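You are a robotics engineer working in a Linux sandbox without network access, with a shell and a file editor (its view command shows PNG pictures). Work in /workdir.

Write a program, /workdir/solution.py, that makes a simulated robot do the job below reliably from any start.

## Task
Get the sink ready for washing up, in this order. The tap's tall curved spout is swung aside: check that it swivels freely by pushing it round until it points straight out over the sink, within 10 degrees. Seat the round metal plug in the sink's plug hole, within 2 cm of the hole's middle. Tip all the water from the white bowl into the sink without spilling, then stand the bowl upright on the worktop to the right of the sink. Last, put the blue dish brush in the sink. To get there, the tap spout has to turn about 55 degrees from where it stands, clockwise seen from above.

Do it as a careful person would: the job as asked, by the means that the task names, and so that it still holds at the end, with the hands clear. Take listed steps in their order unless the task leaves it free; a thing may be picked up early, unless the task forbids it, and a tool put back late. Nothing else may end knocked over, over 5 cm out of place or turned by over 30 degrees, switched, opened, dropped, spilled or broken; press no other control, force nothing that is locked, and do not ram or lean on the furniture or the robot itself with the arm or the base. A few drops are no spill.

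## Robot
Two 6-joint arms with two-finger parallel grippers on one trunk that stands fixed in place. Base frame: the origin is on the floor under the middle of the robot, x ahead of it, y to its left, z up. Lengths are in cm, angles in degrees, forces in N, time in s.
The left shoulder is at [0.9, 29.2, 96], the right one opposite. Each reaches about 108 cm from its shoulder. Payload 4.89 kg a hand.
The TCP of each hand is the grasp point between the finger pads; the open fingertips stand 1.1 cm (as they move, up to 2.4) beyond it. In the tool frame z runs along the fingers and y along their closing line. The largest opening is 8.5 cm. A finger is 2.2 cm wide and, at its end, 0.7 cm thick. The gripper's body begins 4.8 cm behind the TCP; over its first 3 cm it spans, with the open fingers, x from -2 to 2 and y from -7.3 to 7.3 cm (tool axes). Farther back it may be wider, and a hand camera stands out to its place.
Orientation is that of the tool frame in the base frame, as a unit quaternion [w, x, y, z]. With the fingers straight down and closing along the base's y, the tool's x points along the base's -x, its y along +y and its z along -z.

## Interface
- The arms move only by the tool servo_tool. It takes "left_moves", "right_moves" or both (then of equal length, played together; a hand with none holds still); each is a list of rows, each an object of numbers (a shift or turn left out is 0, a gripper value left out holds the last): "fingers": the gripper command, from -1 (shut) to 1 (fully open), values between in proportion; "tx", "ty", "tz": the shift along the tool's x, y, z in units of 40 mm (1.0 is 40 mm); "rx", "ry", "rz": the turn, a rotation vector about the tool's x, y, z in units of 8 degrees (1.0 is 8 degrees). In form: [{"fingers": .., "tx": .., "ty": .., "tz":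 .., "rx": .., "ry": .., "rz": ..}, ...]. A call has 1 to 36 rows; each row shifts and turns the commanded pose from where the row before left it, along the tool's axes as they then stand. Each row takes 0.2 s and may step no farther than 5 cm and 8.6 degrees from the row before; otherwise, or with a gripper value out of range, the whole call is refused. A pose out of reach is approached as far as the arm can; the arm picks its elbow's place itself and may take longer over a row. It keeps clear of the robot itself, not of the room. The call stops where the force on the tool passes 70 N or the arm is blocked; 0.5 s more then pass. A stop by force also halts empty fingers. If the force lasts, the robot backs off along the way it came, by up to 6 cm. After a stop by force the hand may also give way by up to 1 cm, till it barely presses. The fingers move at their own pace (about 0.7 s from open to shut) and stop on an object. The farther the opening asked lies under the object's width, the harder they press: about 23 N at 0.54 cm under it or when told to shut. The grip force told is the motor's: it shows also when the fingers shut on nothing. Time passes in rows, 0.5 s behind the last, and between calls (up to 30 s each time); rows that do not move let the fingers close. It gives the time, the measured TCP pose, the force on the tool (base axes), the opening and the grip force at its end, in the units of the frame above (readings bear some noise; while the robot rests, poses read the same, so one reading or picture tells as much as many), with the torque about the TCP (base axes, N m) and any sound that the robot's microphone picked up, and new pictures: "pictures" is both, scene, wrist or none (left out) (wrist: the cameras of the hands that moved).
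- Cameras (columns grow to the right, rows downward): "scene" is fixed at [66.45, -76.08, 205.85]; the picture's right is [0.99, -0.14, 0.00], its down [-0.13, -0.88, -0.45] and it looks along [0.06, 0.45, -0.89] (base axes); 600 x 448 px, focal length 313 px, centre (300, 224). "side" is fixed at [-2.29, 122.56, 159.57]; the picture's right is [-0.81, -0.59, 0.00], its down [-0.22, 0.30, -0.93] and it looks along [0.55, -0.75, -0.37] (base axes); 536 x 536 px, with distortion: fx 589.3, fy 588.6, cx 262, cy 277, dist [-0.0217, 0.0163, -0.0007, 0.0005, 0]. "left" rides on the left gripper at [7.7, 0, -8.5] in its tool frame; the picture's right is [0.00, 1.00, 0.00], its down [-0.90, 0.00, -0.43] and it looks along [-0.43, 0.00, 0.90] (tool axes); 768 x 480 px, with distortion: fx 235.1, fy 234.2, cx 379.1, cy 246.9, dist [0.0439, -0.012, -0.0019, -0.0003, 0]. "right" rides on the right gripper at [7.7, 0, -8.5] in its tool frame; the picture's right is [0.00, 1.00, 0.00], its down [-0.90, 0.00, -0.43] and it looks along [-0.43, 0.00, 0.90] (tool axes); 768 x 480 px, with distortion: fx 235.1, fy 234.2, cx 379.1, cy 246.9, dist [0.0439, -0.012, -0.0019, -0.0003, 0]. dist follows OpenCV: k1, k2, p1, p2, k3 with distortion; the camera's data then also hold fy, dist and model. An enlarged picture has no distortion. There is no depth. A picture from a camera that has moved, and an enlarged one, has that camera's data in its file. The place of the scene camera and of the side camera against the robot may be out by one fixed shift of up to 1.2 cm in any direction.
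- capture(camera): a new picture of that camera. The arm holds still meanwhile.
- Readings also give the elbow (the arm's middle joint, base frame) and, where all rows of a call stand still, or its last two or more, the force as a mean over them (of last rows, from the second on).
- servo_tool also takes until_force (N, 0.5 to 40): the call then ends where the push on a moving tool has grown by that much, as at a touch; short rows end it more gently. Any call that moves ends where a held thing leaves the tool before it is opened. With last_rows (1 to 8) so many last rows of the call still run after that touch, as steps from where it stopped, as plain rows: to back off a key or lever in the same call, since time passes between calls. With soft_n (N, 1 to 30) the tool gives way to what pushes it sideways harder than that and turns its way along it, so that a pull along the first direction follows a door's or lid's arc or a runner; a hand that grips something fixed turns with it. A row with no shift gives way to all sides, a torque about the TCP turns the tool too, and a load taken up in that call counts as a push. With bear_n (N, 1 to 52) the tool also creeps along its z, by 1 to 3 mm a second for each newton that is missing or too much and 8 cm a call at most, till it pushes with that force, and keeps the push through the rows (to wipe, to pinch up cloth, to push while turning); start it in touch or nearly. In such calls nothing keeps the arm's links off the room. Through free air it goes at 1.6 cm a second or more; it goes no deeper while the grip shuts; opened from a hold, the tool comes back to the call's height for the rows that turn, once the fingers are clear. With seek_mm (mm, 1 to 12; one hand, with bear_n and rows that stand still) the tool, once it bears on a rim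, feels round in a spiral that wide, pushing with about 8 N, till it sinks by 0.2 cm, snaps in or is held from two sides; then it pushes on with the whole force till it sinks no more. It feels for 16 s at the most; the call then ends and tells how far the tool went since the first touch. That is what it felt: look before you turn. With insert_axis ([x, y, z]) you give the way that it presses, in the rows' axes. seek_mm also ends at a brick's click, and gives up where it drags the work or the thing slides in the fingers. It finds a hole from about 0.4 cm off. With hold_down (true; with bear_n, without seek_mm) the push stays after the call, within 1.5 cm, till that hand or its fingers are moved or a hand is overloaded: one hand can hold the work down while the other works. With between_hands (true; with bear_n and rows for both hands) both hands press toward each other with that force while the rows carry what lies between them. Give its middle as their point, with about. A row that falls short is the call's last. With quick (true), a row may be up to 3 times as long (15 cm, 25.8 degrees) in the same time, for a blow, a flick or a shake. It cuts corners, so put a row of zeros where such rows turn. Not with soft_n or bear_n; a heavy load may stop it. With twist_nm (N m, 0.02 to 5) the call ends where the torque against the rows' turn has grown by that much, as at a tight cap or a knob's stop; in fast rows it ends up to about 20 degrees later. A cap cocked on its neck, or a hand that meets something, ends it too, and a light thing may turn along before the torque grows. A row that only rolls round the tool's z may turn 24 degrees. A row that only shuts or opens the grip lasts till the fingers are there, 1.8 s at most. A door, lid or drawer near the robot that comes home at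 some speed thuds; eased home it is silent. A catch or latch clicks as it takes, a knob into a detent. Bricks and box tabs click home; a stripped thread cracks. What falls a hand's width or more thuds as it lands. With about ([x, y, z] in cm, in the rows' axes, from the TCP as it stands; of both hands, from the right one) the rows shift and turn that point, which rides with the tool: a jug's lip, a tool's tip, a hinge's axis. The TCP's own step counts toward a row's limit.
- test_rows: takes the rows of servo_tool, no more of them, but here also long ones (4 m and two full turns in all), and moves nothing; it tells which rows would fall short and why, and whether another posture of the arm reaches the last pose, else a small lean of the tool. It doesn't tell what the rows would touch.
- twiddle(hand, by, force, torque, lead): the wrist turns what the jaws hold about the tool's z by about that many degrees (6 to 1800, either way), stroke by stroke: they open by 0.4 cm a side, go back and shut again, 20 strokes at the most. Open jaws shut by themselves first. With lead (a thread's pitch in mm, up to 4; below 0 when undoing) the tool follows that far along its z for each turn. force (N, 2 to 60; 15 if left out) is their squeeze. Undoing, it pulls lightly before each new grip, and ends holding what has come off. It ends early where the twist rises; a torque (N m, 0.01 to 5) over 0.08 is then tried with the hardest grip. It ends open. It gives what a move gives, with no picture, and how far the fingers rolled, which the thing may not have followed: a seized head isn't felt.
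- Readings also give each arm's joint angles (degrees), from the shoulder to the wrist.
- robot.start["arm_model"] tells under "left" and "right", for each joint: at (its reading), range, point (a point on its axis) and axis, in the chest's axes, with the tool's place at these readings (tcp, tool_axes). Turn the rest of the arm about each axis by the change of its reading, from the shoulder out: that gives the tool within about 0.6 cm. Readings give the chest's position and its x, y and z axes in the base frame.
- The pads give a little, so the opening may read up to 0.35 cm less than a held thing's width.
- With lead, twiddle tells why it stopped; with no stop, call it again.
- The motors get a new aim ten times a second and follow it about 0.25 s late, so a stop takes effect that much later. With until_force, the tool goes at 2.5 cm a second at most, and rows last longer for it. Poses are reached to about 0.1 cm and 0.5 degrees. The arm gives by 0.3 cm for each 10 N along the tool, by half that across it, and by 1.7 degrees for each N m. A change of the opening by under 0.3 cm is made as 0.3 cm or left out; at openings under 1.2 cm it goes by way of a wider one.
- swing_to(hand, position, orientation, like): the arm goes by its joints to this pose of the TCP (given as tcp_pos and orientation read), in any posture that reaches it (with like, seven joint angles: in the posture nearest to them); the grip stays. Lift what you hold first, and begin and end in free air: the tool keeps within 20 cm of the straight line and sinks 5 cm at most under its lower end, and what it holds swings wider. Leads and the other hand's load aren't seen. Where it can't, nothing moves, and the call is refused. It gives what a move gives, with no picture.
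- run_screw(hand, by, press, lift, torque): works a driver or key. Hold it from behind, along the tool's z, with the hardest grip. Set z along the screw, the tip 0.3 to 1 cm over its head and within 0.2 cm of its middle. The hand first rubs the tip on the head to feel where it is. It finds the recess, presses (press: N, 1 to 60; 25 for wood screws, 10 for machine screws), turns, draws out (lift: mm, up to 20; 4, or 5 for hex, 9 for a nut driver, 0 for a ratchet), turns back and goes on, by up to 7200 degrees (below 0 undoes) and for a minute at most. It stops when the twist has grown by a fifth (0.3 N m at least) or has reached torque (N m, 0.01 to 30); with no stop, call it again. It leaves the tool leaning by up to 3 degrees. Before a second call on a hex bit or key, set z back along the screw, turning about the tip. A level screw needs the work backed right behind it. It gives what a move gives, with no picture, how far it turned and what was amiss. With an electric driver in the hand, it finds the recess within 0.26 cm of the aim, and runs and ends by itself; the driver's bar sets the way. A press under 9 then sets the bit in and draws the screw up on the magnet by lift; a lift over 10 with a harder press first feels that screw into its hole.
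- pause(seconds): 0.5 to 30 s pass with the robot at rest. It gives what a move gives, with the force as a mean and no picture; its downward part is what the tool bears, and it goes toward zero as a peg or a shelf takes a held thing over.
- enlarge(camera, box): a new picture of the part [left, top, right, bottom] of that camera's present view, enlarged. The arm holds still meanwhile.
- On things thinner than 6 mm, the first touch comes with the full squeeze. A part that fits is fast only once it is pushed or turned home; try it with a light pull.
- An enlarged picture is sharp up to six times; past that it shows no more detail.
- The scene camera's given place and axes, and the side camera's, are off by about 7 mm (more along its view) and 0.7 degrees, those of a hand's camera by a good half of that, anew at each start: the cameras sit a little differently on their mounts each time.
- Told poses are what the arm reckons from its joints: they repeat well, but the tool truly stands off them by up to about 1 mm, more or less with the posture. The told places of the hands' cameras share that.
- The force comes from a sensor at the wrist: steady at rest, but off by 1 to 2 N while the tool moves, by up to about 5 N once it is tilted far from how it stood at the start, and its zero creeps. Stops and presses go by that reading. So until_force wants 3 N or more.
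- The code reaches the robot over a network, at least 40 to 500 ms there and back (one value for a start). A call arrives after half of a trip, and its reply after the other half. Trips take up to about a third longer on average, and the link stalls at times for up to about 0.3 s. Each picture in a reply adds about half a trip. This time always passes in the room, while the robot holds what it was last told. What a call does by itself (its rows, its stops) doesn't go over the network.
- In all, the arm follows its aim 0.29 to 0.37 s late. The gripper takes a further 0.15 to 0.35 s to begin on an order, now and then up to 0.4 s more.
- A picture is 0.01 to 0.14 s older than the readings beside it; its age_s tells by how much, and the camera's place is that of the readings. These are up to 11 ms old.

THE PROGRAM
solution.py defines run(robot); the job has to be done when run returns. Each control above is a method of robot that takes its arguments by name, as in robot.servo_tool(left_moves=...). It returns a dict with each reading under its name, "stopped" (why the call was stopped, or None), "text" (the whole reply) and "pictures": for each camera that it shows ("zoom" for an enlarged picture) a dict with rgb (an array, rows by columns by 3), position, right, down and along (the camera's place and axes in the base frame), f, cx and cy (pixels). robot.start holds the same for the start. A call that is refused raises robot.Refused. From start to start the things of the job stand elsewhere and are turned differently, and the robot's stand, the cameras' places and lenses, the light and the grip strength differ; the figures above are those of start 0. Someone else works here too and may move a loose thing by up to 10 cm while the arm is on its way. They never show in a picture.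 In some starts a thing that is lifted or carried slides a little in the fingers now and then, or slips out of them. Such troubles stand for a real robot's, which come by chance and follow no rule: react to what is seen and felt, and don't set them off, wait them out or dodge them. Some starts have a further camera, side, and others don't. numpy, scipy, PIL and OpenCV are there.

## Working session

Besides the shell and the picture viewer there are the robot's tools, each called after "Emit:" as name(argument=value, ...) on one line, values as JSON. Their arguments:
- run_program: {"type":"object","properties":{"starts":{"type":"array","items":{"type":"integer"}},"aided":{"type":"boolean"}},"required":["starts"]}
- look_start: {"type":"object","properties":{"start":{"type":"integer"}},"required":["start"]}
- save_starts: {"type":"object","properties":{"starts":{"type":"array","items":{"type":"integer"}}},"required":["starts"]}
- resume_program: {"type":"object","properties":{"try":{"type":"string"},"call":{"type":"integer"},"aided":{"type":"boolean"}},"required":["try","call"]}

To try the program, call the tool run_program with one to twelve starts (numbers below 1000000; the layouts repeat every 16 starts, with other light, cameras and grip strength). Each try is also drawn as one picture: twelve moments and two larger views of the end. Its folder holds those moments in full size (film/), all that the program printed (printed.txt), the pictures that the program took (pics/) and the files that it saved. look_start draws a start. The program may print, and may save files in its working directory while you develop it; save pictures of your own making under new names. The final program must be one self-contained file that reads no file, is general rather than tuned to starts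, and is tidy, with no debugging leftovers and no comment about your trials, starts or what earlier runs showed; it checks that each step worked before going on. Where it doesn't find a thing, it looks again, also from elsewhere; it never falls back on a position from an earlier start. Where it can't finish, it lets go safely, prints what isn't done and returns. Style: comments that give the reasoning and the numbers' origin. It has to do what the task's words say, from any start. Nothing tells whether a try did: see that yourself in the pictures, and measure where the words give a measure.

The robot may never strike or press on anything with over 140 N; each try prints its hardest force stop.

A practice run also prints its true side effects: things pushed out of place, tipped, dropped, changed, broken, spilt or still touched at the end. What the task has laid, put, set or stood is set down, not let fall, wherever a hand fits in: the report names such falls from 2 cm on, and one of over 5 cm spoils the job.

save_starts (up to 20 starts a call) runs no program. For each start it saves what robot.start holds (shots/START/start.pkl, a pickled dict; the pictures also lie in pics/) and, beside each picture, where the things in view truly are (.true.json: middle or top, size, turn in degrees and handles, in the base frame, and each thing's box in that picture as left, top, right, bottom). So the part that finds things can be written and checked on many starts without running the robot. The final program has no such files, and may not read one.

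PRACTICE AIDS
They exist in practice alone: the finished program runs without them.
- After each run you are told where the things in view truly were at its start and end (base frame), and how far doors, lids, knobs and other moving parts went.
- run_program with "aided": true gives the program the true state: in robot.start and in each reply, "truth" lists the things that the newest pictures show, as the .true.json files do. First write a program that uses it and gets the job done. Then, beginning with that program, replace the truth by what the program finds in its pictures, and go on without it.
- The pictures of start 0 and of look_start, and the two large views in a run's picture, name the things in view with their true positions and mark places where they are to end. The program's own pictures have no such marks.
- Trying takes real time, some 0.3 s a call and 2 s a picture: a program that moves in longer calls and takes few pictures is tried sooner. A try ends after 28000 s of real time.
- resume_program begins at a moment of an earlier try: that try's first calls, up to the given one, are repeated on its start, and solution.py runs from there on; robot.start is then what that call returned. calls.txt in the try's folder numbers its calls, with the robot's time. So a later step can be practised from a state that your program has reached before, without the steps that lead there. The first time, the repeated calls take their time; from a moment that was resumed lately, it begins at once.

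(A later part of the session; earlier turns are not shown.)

```bash
cd /workdir; cat > tools.py <<'E'
import pickle, json, numpy as np
def load(s): return pickle.load(open(f'shots/{s}/start.pkl','rb'))
def truth(s):
    out={}
    for c in ['left','right','side','scene']:
        try: d=json.load(open(f'shots/{s}/pics/000_{c}.true.json'))
        except FileNotFoundError: continue
        for t in d['things']: out[t['name']]=t
    return out
E
python3 -c "
from tools import *
for s in range(16):
    d=load(s); T=truth(s)
    print('=====',s,list(d['pictures']), d['left_tcp_pos'], d['right_tcp_pos'], d['chest position'], d['chest axes'][0])
    for c,p in d['pictures'].items(): print('  ',c,p['rgb'].shape,p['f'],p['position'],p['along'])
    for n,t in T.items():
        print('   ',n,{k:v for k,v in t.items() if k not in('name','box','moves','axis')})
"
```

```text
===== 0 ['scene', 'right', 'left', 'side'] [35.39, 15.84, 127.74] [37.61, -9.6, 131.63] [-0.0, -0.01, 95.99] [1.0, -0.0004, 0.0]
   scene (448, 600, 3) 313.2 [ 66.45 -76.08 205.85] [ 0.0647  0.4499 -0.8907]
   right (480, 768, 3) 235.1 [ 29.91  -9.52 140.06] [ 0.4313  0.0011 -0.9022]
   left (480, 768, 3) 235.1 [ 27.76  15.97 136.22] [ 4.311e-01  6.000e-04 -9.023e-01]
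   side (536, 536, 3) 589.3 [ -2.29 122.56 159.57] [ 0.5498 -0.7488 -0.3701]
    tap spout {'centre': [103.3, 18.6, 118.2], 'handles': [[96.9, 9.4, 114.6]], 'pivot': [107.8, 25.0, 100.2], 'now': 55.0, 'shut_open': [0.0, 60.0]}
    plug {'centre': [93.8, -22.0, 92.3], 'size': [6.8, 6.8, 2.7], 'yaw': 167.0, 'tilt': 0, 'foot_top_z': [91.0, 93.7], 'handles': [[93.8, -22.0, 93.2]]}
    kitchen sink plug hole {'top': [87.3, 25.0, 74.0], 'size': [2.4, 2.4], 'yaw': -90.0}
    washing-up bowl {'centre': [73.2, 59.8, 95.2], 'size': [20.0, 19.7, 8.5], 'yaw': 173.0, 'tilt': 0, 'foot_top_z': [91.0, 99.5]}
    sink bowl {'centre': [84.5, 25.0, 75.2], 'size': [46.8, 38.1, 31.6], 'yaw': -90.0, 'tilt': 0, 'foot_top_z': [59.4, 91.0]}
    right worktop {'top': [83.8, -42.3, 91.0], 'size': [74.7, 59.6], 'yaw': -90.0}
    dish brush {'centre': [68.9, -18.0, 93.0], 'size': [25.0, 5.0, 3.9], 'yaw': -5.0, 'tilt': 0, 'foot_top_z': [91.0, 94.9], 'handles': [[62.4, -17.5, 92.3]]}
    sink bowl inside {'top': [84.3, 25.0, 74.0], 'size': [43.6, 34.6], 'yaw': -90.0}
===== 1 ['scene', 'right', 'left', 'side'] [33.88, 18.85, 131.69] [35.85, -14.76, 128.92] [0.0, -0.0, 96.0] [1.0, -0.0004, 0.0]
   scene (448, 600, 3) 336.7 [ 75.88 -96.28 196.67] [-0.0406  0.5743 -0.8177]
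   right (480, 768, 3) 235.1 [ 28.23 -14.73 137.37] [ 4.306e-01 -1.000e-04 -9.026e-01]
   left (480, 768, 3) 235.1 [ 26.28  18.9  140.18] [ 4.307e-01 -7.000e-04 -9.025e-01]
   side (536, 536, 3) 546.0 [ 97.57 119.98 132.92] [-0.2218 -0.9275 -0.3011]
    tap spout {'centre': [103.3, 13.6, 118.2], 'handles': [[96.9, 4.4, 114.6]], 'pivot': [107.8, 20.0, 100.2], 'now': 55.0, 'shut_open': [0.0, 60.0]}
    plug {'centre': [73.9, -17.5, 92.3], 'size': [6.8, 6.8, 2.7], 'yaw': -50.0, 'tilt': 0, 'foot_top_z': [91.0, 93.7], 'handles': [[73.9, -17.5, 93.2]]}
    kitchen sink plug hole {'top': [87.3, 20.0, 74.0], 'size': [2.4, 2.4], 'yaw': -90.0}
    washing-up bowl {'centre': [89.4, 63.9, 95.2], 'size': [20.0, 19.7, 8.5], 'yaw': 111.0, 'tilt': 0, 'foot_top_z': [91.0, 99.5]}
    sink bowl {'centre': [84.5, 20.0, 75.2], 'size': [46.8, 38.1, 31.6], 'yaw': -90.0, 'tilt': 0, 'foot_top_z': [59.4, 91.0]}
    right worktop {'top': [83.8, -47.3, 91.0], 'size': [74.7, 59.6], 'yaw': -90.0}
    dish brush {'centre': [69.5, -30.2, 93.0], 'size': [25.0, 5.0, 3.9], 'yaw': -4.0, 'tilt': 0, 'foot_top_z': [91.0, 94.9], 'handles': [[63.0, -29.8, 92.3]]}
    sink bowl inside {'top': [84.3, 20.0, 74.0], 'size': [43.6, 34.6], 'yaw': -90.0}
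===== 2 ['scene', 'right', 'left', 'side'] [43.53, 18.87, 125.52] [36.95, -11.88, 125.44] [0.0, 0.02, 96.0] [1.0, -0.0004, 0.0]
   scene (448, 600, 3) 350.5 [ 78.06 -85.83 210.95] [-0.0623  0.4418 -0.8949]
   right (480, 768, 3) 235.1 [ 29.27 -11.78 133.88] [ 0.4275 -0.0043 -0.904 ]
   left (480, 768, 3) 235.1 [ 35.85  18.93 133.98] [ 0.4292 -0.0034 -0.9032]
   side (536, 536, 3) 391.9 [ 19.08 100.67 144.25] [ 0.6085 -0.7288 -0.3139]
    tap spout {'centre': [103.3, 8.6, 118.2], 'handles': [[96.9, -0.6, 114.6]], 'pivot': [107.8, 15.0, 100.2], 'now': 55.0, 'shut_open': [0.0, 60.0]}
    plug {'centre': [83.7, -23.2, 92.3], 'size': [6.8, 6.8, 2.7], 'yaw': -25.0, 'tilt': 0, 'foot_top_z': [91.0, 93.7], 'handles': [[83.7, -23.2, 93.2]]}
    kitchen sink plug hole {'top': [87.3, 15.0, 74.0], 'size': [2.4, 2.4], 'yaw': -90.0}
    washing-up bowl {'centre': [92.3, 56.9, 95.2], 'size': [20.0, 19.7, 8.5], 'yaw': 124.0, 'tilt': 0, 'foot_top_z': [91.0, 99.5]}
    sink bowl {'centre': [84.5, 15.0, 75.2], 'size': [46.8, 38.1, 31.6], 'yaw': -90.0, 'tilt': 0, 'foot_top_z': [59.4, 91.0]}
    right worktop {'top': [83.8, -52.3, 91.0], 'size': [74.7, 59.6], 'yaw': -90.0}
    dish brush {'centre': [57.8, -19.4, 93.0], 'size': [25.0, 5.0, 3.9], 'yaw': -91.0, 'tilt': 0, 'foot_top_z': [91.0, 94.9], 'handles': [[57.8, -12.9, 92.3]]}
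    sink bowl inside {'top': [84.3, 15.0, 74.0], 'size': [43.6, 34.6], 'yaw': -90.0}
===== 3 ['scene', 'right', 'left', 'side'] [42.52, 20.87, 125.58] [36.47, -13.08, 125.55] [-0.01, 0.01, 95.99] [1.0, 0.0, 0.0]
   scene (448, 600, 3) 570.8 [ 92.61 136.44 185.5 ] [-0.1133 -0.7814 -0.6137]
   right (480, 768, 3) 235.1 [ 28.94 -13.14 133.56] [ 4.287e-01  3.000e-04 -9.035e-01]
   left (480, 768, 3) 235.1 [ 34.75  20.86 134.03] [ 4.286e-01 -2.000e-04 -9.035e-01]
   side (536, 536, 3) 516.9 [ 54.17 115.56 144.58] [ 0.3463 -0.8633 -0.3671]
    tap spout {'centre': [103.3, 18.6, 118.2], 'handles': [[96.9, 9.4, 114.6]], 'pivot': [107.8, 25.0, 100.2], 'now': 55.0, 'shut_open': [0.0, 60.0]}
    plug {'centre': [84.7, -8.1, 92.3], 'size': [6.8, 6.8, 2.7], 'yaw': 121.0, 'tilt': 0, 'foot_top_z': [91.0, 93.7], 'handles': [[84.7, -8.1, 93.2]]}
    kitchen sink plug hole {'top': [87.3, 25.0, 74.0], 'size': [2.4, 2.4], 'yaw': -90.0}
    washing-up bowl {'centre': [86.4, 62.4, 95.2], 'size': [20.0, 19.7, 8.5], 'yaw': 61.0, 'tilt': 0, 'foot_top_z': [91.0, 99.5]}
    sink bowl {'centre': [84.5, 25.0, 75.2], 'size': [46.8, 38.1, 31.6], 'yaw': -90.0, 'tilt': 0, 'foot_top_z': [59.4, 91.0]}
    right worktop {'top': [83.8, -42.3, 91.0], 'size': [74.7, 59.6], 'yaw': -90.0}
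    dish brush {'centre': [65.8, -22.9, 93.0], 'size': [25.0, 5.0, 3.9], 'yaw': 177.0, 'tilt': 0, 'foot_top_z': [91.0, 94.9], 'handles': [[72.3, -23.1, 92.3]]}
    sink bowl inside {'top': [84.3, 25.0, 74.0], 'size': [43.6, 34.6], 'yaw': -90.0}
===== 4 ['scene', 'right', 'left', 'side'] [47.86, 29.11, 125.55] [36.8, -12.51, 129.02] [0.0, -0.0, 96.0] [1.0, 0.0, 0.0]
   scene (448, 600, 3) 352.8 [ 84.29 -87.17 204.49] [-0.0886  0.5052 -0.8585]
   right (480, 768, 3) 235.1 [ 29.12 -12.61 137.46] [ 0.4313  0.0049 -0.9022]
   left (480, 768, 3) 235.1 [ 40.16  29.07 134.02] [ 0.4291  0.001  -0.9033]
   side (536, 536, 3) 493.4 [-29.21 121.84 142.73] [ 0.6966 -0.6788 -0.2325]
    tap spout {'centre': [103.3, 13.6, 118.2], 'handles': [[96.9, 4.4, 114.6]], 'pivot': [107.8, 20.0, 100.2], 'now': 55.0, 'shut_open': [0.0, 60.0]}
    plug {'centre': [94.1, -29.2, 92.3], 'size': [6.8, 6.8, 2.7], 'yaw': -55.0, 'tilt': 0, 'foot_top_z': [91.0, 93.7], 'handles': [[94.1, -29.2, 93.2]]}
    kitchen sink plug hole {'top': [87.3, 20.0, 74.0], 'size': [2.4, 2.4], 'yaw': -90.0}
    washing-up bowl {'centre': [69.3, 69.0, 95.2], 'size': [20.0, 19.7, 8.5], 'yaw': 157.0, 'tilt': 0, 'foot_top_z': [91.0, 99.5]}
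    sink bowl {'centre': [84.5, 20.0, 75.2], 'size': [46.8, 38.1, 31.6], 'yaw': -90.0, 'tilt': 0, 'foot_top_z': [59.4, 91.0]}
    right worktop {'top': [83.8, -47.3, 91.0], 'size': [74.7, 59.6], 'yaw': -90.0}
    dish brush {'centre': [64.1, -11.2, 93.0], 'size': [25.0, 5.0, 3.9], 'yaw': 11.0, 'tilt': 0, 'foot_top_z': [91.0, 94.9], 'handles': [[57.7, -12.5, 92.3]]}
    sink bowl inside {'top': [84.3, 20.0, 74.0], 'size': [43.6, 34.6], 'yaw': -90.0}
===== 5 ['scene', 'right', 'left', 'side'] [43.95, 17.66, 125.59] [36.98, -11.88, 131.37] [-0.0, 0.0, 96.0] [1.0, -0.0004, 0.0]
   scene (448, 600, 3) 408.5 [ 56.27  70.38 197.39] [ 0.1539 -0.4778 -0.8649]
   right (480, 768, 3) 235.1 [ 29.28 -11.98 139.8 ] [ 0.432   0.0013 -0.902 ]
   left (480, 768, 3) 235.1 [ 36.24  17.63 134.05] [ 0.4298 -0.0037 -0.903 ]
   side (536, 536, 3) 477.7 [ -0.67  73.66 154.39] [ 0.7197 -0.5234 -0.4563]
    tap spout {'centre': [103.3, 13.6, 118.2], 'handles': [[96.9, 4.4, 114.6]], 'pivot': [107.8, 20.0, 100.2], 'now': 55.0, 'shut_open': [0.0, 60.0]}
    plug {'centre': [83.8, -15.1, 92.3], 'size': [6.8, 6.8, 2.7], 'yaw': 140.0, 'tilt': 0, 'foot_top_z': [91.0, 93.7], 'handles': [[83.8, -15.1, 93.2]]}
    kitchen sink plug hole {'top': [87.3, 20.0, 74.0], 'size': [2.4, 2.4], 'yaw': -90.0}
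    washing-up bowl {'centre': [64.0, 54.7, 95.2], 'size': [20.0, 19.7, 8.5], 'yaw': 87.0, 'tilt': 0, 'foot_top_z': [91.0, 99.5]}
    sink bowl {'centre': [84.5, 20.0, 75.2], 'size': [46.8, 38.1, 31.6], 'yaw': -90.0, 'tilt': 0, 'foot_top_z': [59.4, 91.0]}
    right worktop {'top': [83.8, -47.3, 91.0], 'size': [74.7, 59.6], 'yaw': -90.0}
    dish brush {'centre': [70.3, -31.9, 93.0], 'size': [25.0, 5.0, 3.9], 'yaw': -155.0, 'tilt': 0, 'foot_top_z': [91.0, 94.9], 'handles': [[76.1, -29.1, 92.3]]}
    sink bowl inside {'top': [84.3, 20.0, 74.0], 'size': [43.6, 34.6], 'yaw': -90.0}
===== 6 ['scene', 'right', 'left', 'side'] [34.1, 18.5, 134.05] [36.08, -14.29, 131.98] [0.01, -0.01, 95.99] [1.0, -0.0004, 0.0]
   scene (448, 600, 3) 365.4 [  97.75 -103.41  183.52] [-0.191   0.6596 -0.7269]
   right (480, 768, 3) 235.1 [ 28.33 -14.25 140.41] [ 4.298e-01 -5.000e-04 -9.030e-01]
   left (480, 768, 3) 235.1 [ 26.4   18.59 142.54] [ 4.288e-01 -8.000e-04 -9.034e-01]
   side (536, 536, 3) 494.3 [ 67.86 120.13 148.54] [ 0.0099 -0.8852 -0.4651]
    tap spout {'centre': [108.3, 13.6, 118.2], 'handles': [[101.9, 4.4, 114.6]], 'pivot': [112.8, 20.0, 100.2], 'now': 55.0, 'shut_open': [0.0, 60.0]}
    plug {'centre': [83.9, -24.5, 92.3], 'size': [6.8, 6.8, 2.7], 'yaw': 97.0, 'tilt': 0, 'foot_top_z': [91.0, 93.7], 'handles': [[83.9, -24.5, 93.2]]}
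    kitchen sink plug hole {'top': [92.3, 20.0, 74.0], 'size': [2.4, 2.4], 'yaw': -90.0}
    washing-up bowl {'centre': [75.4, 69.8, 95.2], 'size': [20.0, 19.7, 8.5], 'yaw': 9.0, 'tilt': 0, 'foot_top_z': [91.0, 99.5]}
    sink bowl {'centre': [89.5, 20.0, 75.2], 'size': [46.8, 38.1, 31.6], 'yaw': -90.0, 'tilt': 0, 'foot_top_z': [59.4, 91.0]}
    right worktop {'top': [88.8, -47.3, 91.0], 'size': [74.7, 59.6], 'yaw': -90.0}
    dish brush {'centre': [73.6, -39.7, 93.0], 'size': [25.0, 5.0, 3.9], 'yaw': 13.0, 'tilt': 0, 'foot_top_z': [91.0, 94.9], 'handles': [[67.3, -41.2, 92.3]]}
    sink bowl inside {'top': [89.3, 20.0, 74.0], 'size': [43.6, 34.6], 'yaw': -90.0}
===== 7 ['scene', 'right', 'left', 'side'] [35.68, 15.23, 128.15] [43.51, -18.83, 125.54] [0.0, 0.01, 96.01] [1.0, -0.0004, 0.0]
   scene (448, 600, 3) 363.2 [ 90.67 -94.58 194.89] [-0.158   0.5782 -0.8004]
   right (480, 768, 3) 235.1 [ 35.88 -18.76 133.99] [ 4.291e-01  5.000e-04 -9.033e-01]
   left (480, 768, 3) 235.1 [ 28.07  15.27 136.64] [ 4.286e-01 -2.000e-04 -9.034e-01]
   side (536, 536, 3) 566.3 [ 68.01 117.62 134.81] [ 0.0065 -0.9517 -0.307 ]
    tap spout {'centre': [103.3, 13.6, 118.2], 'handles': [[96.9, 4.4, 114.6]], 'pivot': [107.8, 20.0, 100.2], 'now': 55.0, 'shut_open': [0.0, 60.0]}
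    plug {'centre': [82.1, -30.1, 92.3], 'size': [6.8, 6.8, 2.7], 'yaw': 73.0, 'tilt': 0, 'foot_top_z': [91.0, 93.7], 'handles': [[82.1, -30.1, 93.2]]}
    kitchen sink plug hole {'top': [87.3, 20.0, 74.0], 'size': [2.4, 2.4], 'yaw': -90.0}
    washing-up bowl {'centre': [67.5, 61.9, 95.2], 'size': [20.0, 19.7, 8.5], 'yaw': -166.0, 'tilt': 0, 'foot_top_z': [91.0, 99.5]}
    sink bowl {'centre': [84.5, 20.0, 75.2], 'size': [46.8, 38.1, 31.6], 'yaw': -90.0, 'tilt': 0, 'foot_top_z': [59.4, 91.0]}
    right worktop {'top': [83.8, -47.3, 91.0], 'size': [74.7, 59.6], 'yaw': -90.0}
    dish brush {'centre': [58.4, -24.7, 93.0], 'size': [25.0, 5.0, 3.9], 'yaw': 106.0, 'tilt': 0, 'foot_top_z': [91.0, 94.9], 'handles': [[60.3, -30.9, 92.3]]}
    sink bowl inside {'top': [84.3, 20.0, 74.0], 'size': [43.6, 34.6], 'yaw': -90.0}
===== 8 ['scene', 'right', 'left', 'side'] [41.48, 23.04, 125.55] [37.12, -11.28, 128.16] [0.0, 0.03, 96.01] [1.0, -0.0004, 0.0]
   scene (448, 600, 3) 350.3 [101.17  58.96 209.76] [-0.201  -0.3686 -0.9076]
   right (480, 768, 3) 235.1 [ 29.48 -11.2  136.59] [ 0.4315 -0.0018 -0.9021]
   left (480, 768, 3) 235.1 [ 33.88  23.06 134.02] [ 0.4314 -0.0018 -0.9023]
   side (536, 536, 3) 486.6 [ 97.15 106.69 150.46] [-0.211  -0.8432 -0.4945]
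    tap spout {'centre': [103.3, 8.6, 118.2], 'handles': [[96.9, -0.6, 114.6]], 'pivot': [107.8, 15.0, 100.2], 'now': 55.0, 'shut_open': [0.0, 60.0]}
    plug {'centre': [97.2, -21.1, 92.3], 'size': [6.8, 6.8, 2.7], 'yaw': 3.0, 'tilt': 0, 'foot_top_z': [91.0, 93.7], 'handles': [[97.2, -21.1, 93.2]]}
    kitchen sink plug hole {'top': [87.3, 15.0, 74.0], 'size': [2.4, 2.4], 'yaw': -90.0}
    washing-up bowl {'centre': [78.4, 55.7, 95.2], 'size': [20.0, 19.7, 8.5], 'yaw': -118.0, 'tilt': 0, 'foot_top_z': [91.0, 99.5]}
    sink bowl {'centre': [84.5, 15.0, 75.2], 'size': [46.8, 38.1, 31.6], 'yaw': -90.0, 'tilt': 0, 'foot_top_z': [59.4, 91.0]}
    right worktop {'top': [83.8, -52.3, 91.0], 'size': [74.7, 59.6], 'yaw': -90.0}
    dish brush {'centre': [75.1, -20.5, 93.0], 'size': [25.0, 5.0, 3.9], 'yaw': -25.0, 'tilt': 0, 'foot_top_z': [91.0, 94.9], 'handles': [[69.2, -17.9, 92.3]]}
    sink bowl inside {'top': [84.3, 15.0, 74.0], 'size': [43.6, 34.6], 'yaw': -90.0}
===== 9 ['scene', 'right', 'left', 'side'] [32.65, 20.9, 131.24] [36.73, -12.56, 125.55] [0.01, 0.0, 95.99] [1.0, 0.0, 0.0]
   scene (448, 600, 3) 482.5 [ -2.29 -83.4  227.92] [ 0.4178  0.4396 -0.7951]
   right (480, 768, 3) 235.1 [ 29.03 -12.49 134.  ] [ 4.295e-01  8.000e-04 -9.031e-01]
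   left (480, 768, 3) 235.1 [ 25.01  20.95 139.68] [ 4.303e-01 -5.000e-04 -9.027e-01]
   side (536, 536, 3) 524.5 [ 33.59 117.31 155.74] [ 0.4336 -0.7592 -0.4853]
    tap spout {'centre': [108.3, 13.6, 118.2], 'handles': [[101.9, 4.4, 114.6]], 'pivot': [112.8, 20.0, 100.2], 'now': 55.0, 'shut_open': [0.0, 60.0]}
    plug {'centre': [82.2, -23.8, 92.3], 'size': [6.8, 6.8, 2.7], 'yaw': -4.0, 'tilt': 0, 'foot_top_z': [91.0, 93.7], 'handles': [[82.2, -23.8, 93.2]]}
    kitchen sink plug hole {'top': [92.3, 20.0, 74.0], 'size': [2.4, 2.4], 'yaw': -90.0}
    washing-up bowl {'centre': [69.7, 74.5, 95.2], 'size': [20.0, 19.7, 8.5], 'yaw': 31.0, 'tilt': 0, 'foot_top_z': [91.0, 99.5]}
    sink bowl {'centre': [89.5, 20.0, 75.2], 'size': [46.8, 38.1, 31.6], 'yaw': -90.0, 'tilt': 0, 'foot_top_z': [59.4, 91.0]}
    right worktop {'top': [88.8, -47.3, 91.0], 'size': [74.7, 59.6], 'yaw': -90.0}
    dish brush {'centre': [66.6, -30.6, 93.0], 'size': [25.0, 5.0, 3.9], 'yaw': 67.0, 'tilt': 0, 'foot_top_z': [91.0, 94.9], 'handles': [[64.1, -36.6, 92.3]]}
    sink bowl inside {'top': [89.3, 20.0, 74.0], 'size': [43.6, 34.6], 'yaw': -90.0}
===== 10 ['scene', 'right', 'left', 'side'] [36.07, 14.23, 129.7] [35.75, -15.24, 128.46] [0.0, 0.01, 95.99] [1.0, -0.0004, 0.0]
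   scene (448, 600, 3) 328.7 [  74.64 -104.82  190.38] [-0.0289  0.6128 -0.7897]
   right (480, 768, 3) 235.1 [ 27.98 -15.24 136.88] [ 4.333e-01 -5.000e-04 -9.012e-01]
   left (480, 768, 3) 235.1 [ 28.35  14.29 138.2 ] [ 4.299e-01  3.000e-04 -9.028e-01]
   side (536, 536, 3) 518.8 [ 49.53 108.12 132.06] [ 0.3936 -0.8875 -0.2398]
    tap spout {'centre': [103.3, 8.6, 118.2], 'handles': [[96.9, -0.6, 114.6]], 'pivot': [107.8, 15.0, 100.2], 'now': 55.0, 'shut_open': [0.0, 60.0]}
    plug {'centre': [72.7, -35.2, 92.3], 'size': [6.8, 6.8, 2.7], 'yaw': -12.0, 'tilt': 0, 'foot_top_z': [91.0, 93.7], 'handles': [[72.7, -35.2, 93.2]]}
    kitchen sink plug hole {'top': [87.3, 15.0, 74.0], 'size': [2.4, 2.4], 'yaw': -90.0}
    washing-up bowl {'centre': [85.0, 54.1, 95.2], 'size': [20.0, 19.7, 8.5], 'yaw': 166.0, 'tilt': 0, 'foot_top_z': [91.0, 99.5]}
    sink bowl {'centre': [84.5, 15.0, 75.2], 'size': [46.8, 38.1, 31.6], 'yaw': -90.0, 'tilt': 0, 'foot_top_z': [59.4, 91.0]}
    right worktop {'top': [83.8, -52.3, 91.0], 'size': [74.7, 59.6], 'yaw': -90.0}
    dish brush {'centre': [72.2, -22.8, 93.0], 'size': [25.0, 5.0, 3.9], 'yaw': -16.0, 'tilt': 0, 'foot_top_z': [91.0, 94.9], 'handles': [[65.9, -21.1, 92.3]]}
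    sink bowl inside {'top': [84.3, 15.0, 74.0], 'size': [43.6, 34.6], 'yaw': -90.0}
===== 11 ['scene', 'right', 'left', 'side'] [39.72, 25.88, 128.96] [36.94, -11.85, 125.57] [0.02, 0.0, 96.02] [1.0, -0.0004, 0.0]
   scene (448, 600, 3) 545.8 [101.5  133.34 191.58] [-0.1764 -0.7361 -0.6535]
   right (480, 768, 3) 235.1 [ 29.24 -11.92 133.98] [ 4.300e-01 -6.000e-04 -9.029e-01]
   left (480, 768, 3) 235.1 [ 31.98  25.84 137.45] [ 0.4295 -0.002  -0.9031]
   side (536, 536, 3) 564.6 [ 86.26 122.27 128.25] [-0.0958 -0.9678 -0.2327]
    tap spout {'centre': [103.3, 13.6, 118.2], 'handles': [[96.9, 4.4, 114.6]], 'pivot': [107.8, 20.0, 100.2], 'now': 55.0, 'shut_open': [0.0, 60.0]}
    plug {'centre': [91.8, -22.7, 92.3], 'size': [6.8, 6.8, 2.7], 'yaw': 72.0, 'tilt': 0, 'foot_top_z': [91.0, 93.7], 'handles': [[91.8, -22.7, 93.2]]}
    kitchen sink plug hole {'top': [87.3, 20.0, 74.0], 'size': [2.4, 2.4], 'yaw': -90.0}
    washing-up bowl {'centre': [87.2, 63.9, 95.2], 'size': [20.0, 19.7, 8.5], 'yaw': 118.0, 'tilt': 0, 'foot_top_z': [91.0, 99.5]}
    sink bowl {'centre': [84.5, 20.0, 75.2], 'size': [46.8, 38.1, 31.6], 'yaw': -90.0, 'tilt': 0, 'foot_top_z': [59.4, 91.0]}
    right worktop {'top': [83.8, -47.3, 91.0], 'size': [74.7, 59.6], 'yaw': -90.0}
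    dish brush {'centre': [73.8, -15.3, 93.0], 'size': [25.0, 5.0, 3.9], 'yaw': -142.0, 'tilt': 0, 'foot_top_z': [91.0, 94.9], 'handles': [[78.9, -11.3, 92.3]]}
    sink bowl inside {'top': [84.3, 20.0, 74.0], 'size': [43.6, 34.6], 'yaw': -90.0}
===== 12 ['scene', 'right', 'left', 'side'] [41.91, 22.15, 125.52] [43.72, -18.47, 125.56] [0.01, 0.0, 96.01] [1.0, -0.0004, 0.0]
   scene (448, 600, 3) 564.1 [ 98.86 126.31 192.97] [-0.1575 -0.7369 -0.6574]
   right (480, 768, 3) 235.1 [ 36.   -18.39 134.  ] [ 4.302e-01 -3.000e-04 -9.028e-01]
   left (480, 768, 3) 235.1 [ 34.28  22.22 134.02] [ 0.4286 -0.0023 -0.9035]
   side (536, 536, 3) 382.7 [  9.2   91.26 143.41] [ 0.6569 -0.6795 -0.3268]
    tap spout {'centre': [103.3, 8.6, 118.2], 'handles': [[96.9, -0.6, 114.6]], 'pivot': [107.8, 15.0, 100.2], 'now': 55.0, 'shut_open': [0.0, 60.0]}
    plug {'centre': [94.5, -37.7, 92.3], 'size': [6.8, 6.8, 2.7], 'yaw': 62.0, 'tilt': 0, 'foot_top_z': [91.0, 93.7], 'handles': [[94.5, -37.7, 93.2]]}
    kitchen sink plug hole {'top': [87.3, 15.0, 74.0], 'size': [2.4, 2.4], 'yaw': -90.0}
    washing-up bowl {'centre': [81.7, 56.0, 95.2], 'size': [20.0, 19.7, 8.5], 'yaw': -146.0, 'tilt': 0, 'foot_top_z': [91.0, 99.5]}
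    sink bowl {'centre': [84.5, 15.0, 75.2], 'size': [46.8, 38.1, 31.6], 'yaw': -90.0, 'tilt': 0, 'foot_top_z': [59.4, 91.0]}
    right worktop {'top': [83.8, -52.3, 91.0], 'size': [74.7, 59.6], 'yaw': -90.0}
    dish brush {'centre': [72.5, -36.2, 93.0], 'size': [25.0, 5.0, 3.9], 'yaw': 158.0, 'tilt': 0, 'foot_top_z': [91.0, 94.9], 'handles': [[78.5, -38.6, 92.3]]}
    sink bowl inside {'top': [84.3, 15.0, 74.0], 'size': [43.6, 34.6], 'yaw': -90.0}
===== 13 ['scene', 'right', 'left', 'side'] [41.59, 22.69, 125.59] [37.64, -9.3, 125.52] [-0.0, -0.0, 96.01] [1.0, -0.0004, 0.0]
   scene (448, 600, 3) 312.1 [ 59.99 -98.48 191.02] [ 0.1428  0.5819 -0.8006]
   right (480, 768, 3) 235.1 [ 29.92  -9.23 133.95] [ 0.4302 -0.0012 -0.9028]
   left (480, 768, 3) 235.1 [ 33.91  22.78 134.08] [ 0.4291 -0.001  -0.9032]
   side (536, 536, 3) 465.2 [ 94.43 109.61 153.02] [-0.1966 -0.8233 -0.5325]
    tap spout {'centre': [103.3, 13.6, 118.2], 'handles': [[96.9, 4.4, 114.6]], 'pivot': [107.8, 20.0, 100.2], 'now': 55.0, 'shut_open': [0.0, 60.0]}
    plug {'centre': [85.7, -31.8, 92.3], 'size': [6.8, 6.8, 2.7], 'yaw': -26.0, 'tilt': 0, 'foot_top_z': [91.0, 93.7], 'handles': [[85.7, -31.8, 93.2]]}
    kitchen sink plug hole {'top': [87.3, 20.0, 74.0], 'size': [2.4, 2.4], 'yaw': -90.0}
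    washing-up bowl {'centre': [87.3, 59.0, 95.2], 'size': [20.0, 19.7, 8.5], 'yaw': -119.0, 'tilt': 0, 'foot_top_z': [91.0, 99.5]}
    sink bowl {'centre': [84.5, 20.0, 75.2], 'size': [46.8, 38.1, 31.6], 'yaw': -90.0, 'tilt': 0, 'foot_top_z': [59.4, 91.0]}
    right worktop {'top': [83.8, -47.3, 91.0], 'size': [74.7, 59.6], 'yaw': -90.0}
    dish brush {'centre': [69.9, -12.3, 93.0], 'size': [25.0, 5.0, 3.9], 'yaw': 6.0, 'tilt': 0, 'foot_top_z': [91.0, 94.9], 'handles': [[63.4, -13.0, 92.3]]}
    sink bowl inside {'top': [84.3, 20.0, 74.0], 'size': [43.6, 34.6], 'yaw': -90.0}
===== 14 ['scene', 'right', 'left', 'side'] [43.8, 18.17, 125.56] [37.29, -10.8, 125.56] [0.0, -0.02, 95.98] [1.0, -0.0004, 0.0]
   scene (448, 600, 3) 345.1 [ 86.   -95.89 193.88] [-0.1014  0.5875 -0.8028]
   right (480, 768, 3) 235.1 [ 29.66 -10.72 133.97] [ 4.303e-01  8.000e-04 -9.027e-01]
   left (480, 768, 3) 235.1 [ 36.19  18.14 134.05] [ 4.307e-01  3.000e-04 -9.025e-01]
   side (536, 536, 3) 581.6 [ 77.94 114.65 128.57] [-0.0829 -0.972  -0.22  ]
    tap spout {'centre': [103.3, 13.6, 118.2], 'handles': [[96.9, 4.4, 114.6]], 'pivot': [107.8, 20.0, 100.2], 'now': 55.0, 'shut_open': [0.0, 60.0]}
    plug {'centre': [72.2, -23.0, 92.3], 'size': [6.8, 6.8, 2.7], 'yaw': 13.0, 'tilt': 0, 'foot_top_z': [91.0, 93.7], 'handles': [[72.2, -23.0, 93.2]]}
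    kitchen sink plug hole {'top': [87.3, 20.0, 74.0], 'size': [2.4, 2.4], 'yaw': -90.0}
    washing-up bowl {'centre': [61.1, 57.4, 95.2], 'size': [20.0, 19.7, 8.5], 'yaw': -102.0, 'tilt': 0, 'foot_top_z': [91.0, 99.5]}
    sink bowl {'centre': [84.5, 20.0, 75.2], 'size': [46.8, 38.1, 31.6], 'yaw': -90.0, 'tilt': 0, 'foot_top_z': [59.4, 91.0]}
    right worktop {'top': [83.8, -47.3, 91.0], 'size': [74.7, 59.6], 'yaw': -90.0}
    dish brush {'centre': [67.0, -38.8, 93.0], 'size': [25.0, 5.0, 3.9], 'yaw': 164.0, 'tilt': 0, 'foot_top_z': [91.0, 94.9], 'handles': [[73.2, -40.6, 92.3]]}
    sink bowl inside {'top': [84.3, 20.0, 74.0], 'size': [43.6, 34.6], 'yaw': -90.0}
===== 15 ['scene', 'right', 'left', 'side'] [47.55, 29.61, 125.52] [36.77, -12.35, 132.12] [0.0, 0.0, 95.98] [1.0, 0.0, 0.0]
   scene (448, 600, 3) 572.4 [ 91.37 136.98 187.46] [-0.1193 -0.788  -0.604 ]
   right (480, 768, 3) 235.1 [ 29.1  -12.33 140.55] [ 0.4306  0.0037 -0.9025]
   left (480, 768, 3) 235.1 [ 39.95  29.66 134.01] [ 4.297e-01  6.000e-04 -9.029e-01]
   side (536, 536, 3) 717.2 [ 31.49 139.72 170.63] [ 0.2719 -0.8391 -0.4712]
    tap spout {'centre': [103.3, 13.6, 118.2], 'handles': [[96.9, 4.4, 114.6]], 'pivot': [107.8, 20.0, 100.2], 'now': 55.0, 'shut_open': [0.0, 60.0]}
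    plug {'centre': [82.9, -29.6, 92.3], 'size': [6.8, 6.8, 2.7], 'yaw': -73.0, 'tilt': 0, 'foot_top_z': [91.0, 93.7], 'handles': [[82.9, -29.6, 93.2]]}
    kitchen sink plug hole {'top': [87.3, 20.0, 74.0], 'size': [2.4, 2.4], 'yaw': -90.0}
    washing-up bowl {'centre': [62.1, 65.9, 95.2], 'size': [20.0, 19.7, 8.5], 'yaw': -83.0, 'tilt': 0, 'foot_top_z': [91.0, 99.5]}
    sink bowl {'centre': [84.5, 20.0, 75.2], 'size': [46.8, 38.1, 31.6], 'yaw': -90.0, 'tilt': 0, 'foot_top_z': [59.4, 91.0]}
    right worktop {'top': [83.8, -47.3, 91.0], 'size': [74.7, 59.6], 'yaw': -90.0}
    dish brush {'centre': [68.5, -18.9, 93.0], 'size': [25.0, 5.0, 3.9], 'yaw': 122.0, 'tilt': 0, 'foot_top_z': [91.0, 94.9], 'handles': [[72.0, -24.4, 92.3]]}
    sink bowl inside {'top': [84.3, 20.0, 74.0], 'size': [43.6, 34.6], 'yaw': -90.0}
```

```bash
cd /workdir; mkdir -p my; python3 -c "
from tools import *
import cv2
for k in range(4):
  ims=[]
  for s in range(4*k,4*k+4):
    d=load(s); im=d['pictures']['scene']['rgb'][:,:,::-1].copy()
    im=cv2.resize(im,(900,672),interpolation=cv2.INTER_CUBIC)
    cv2.putText(im,str(s),(10,30),0,1,(0,255,0),2); ims.append(im)
  cv2.imwrite(f'my/scene{k}.png',np.vstack([np.hstack(ims[:2]),np.hstack(ims[2:])]))
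"
```

```text
(no output)
```

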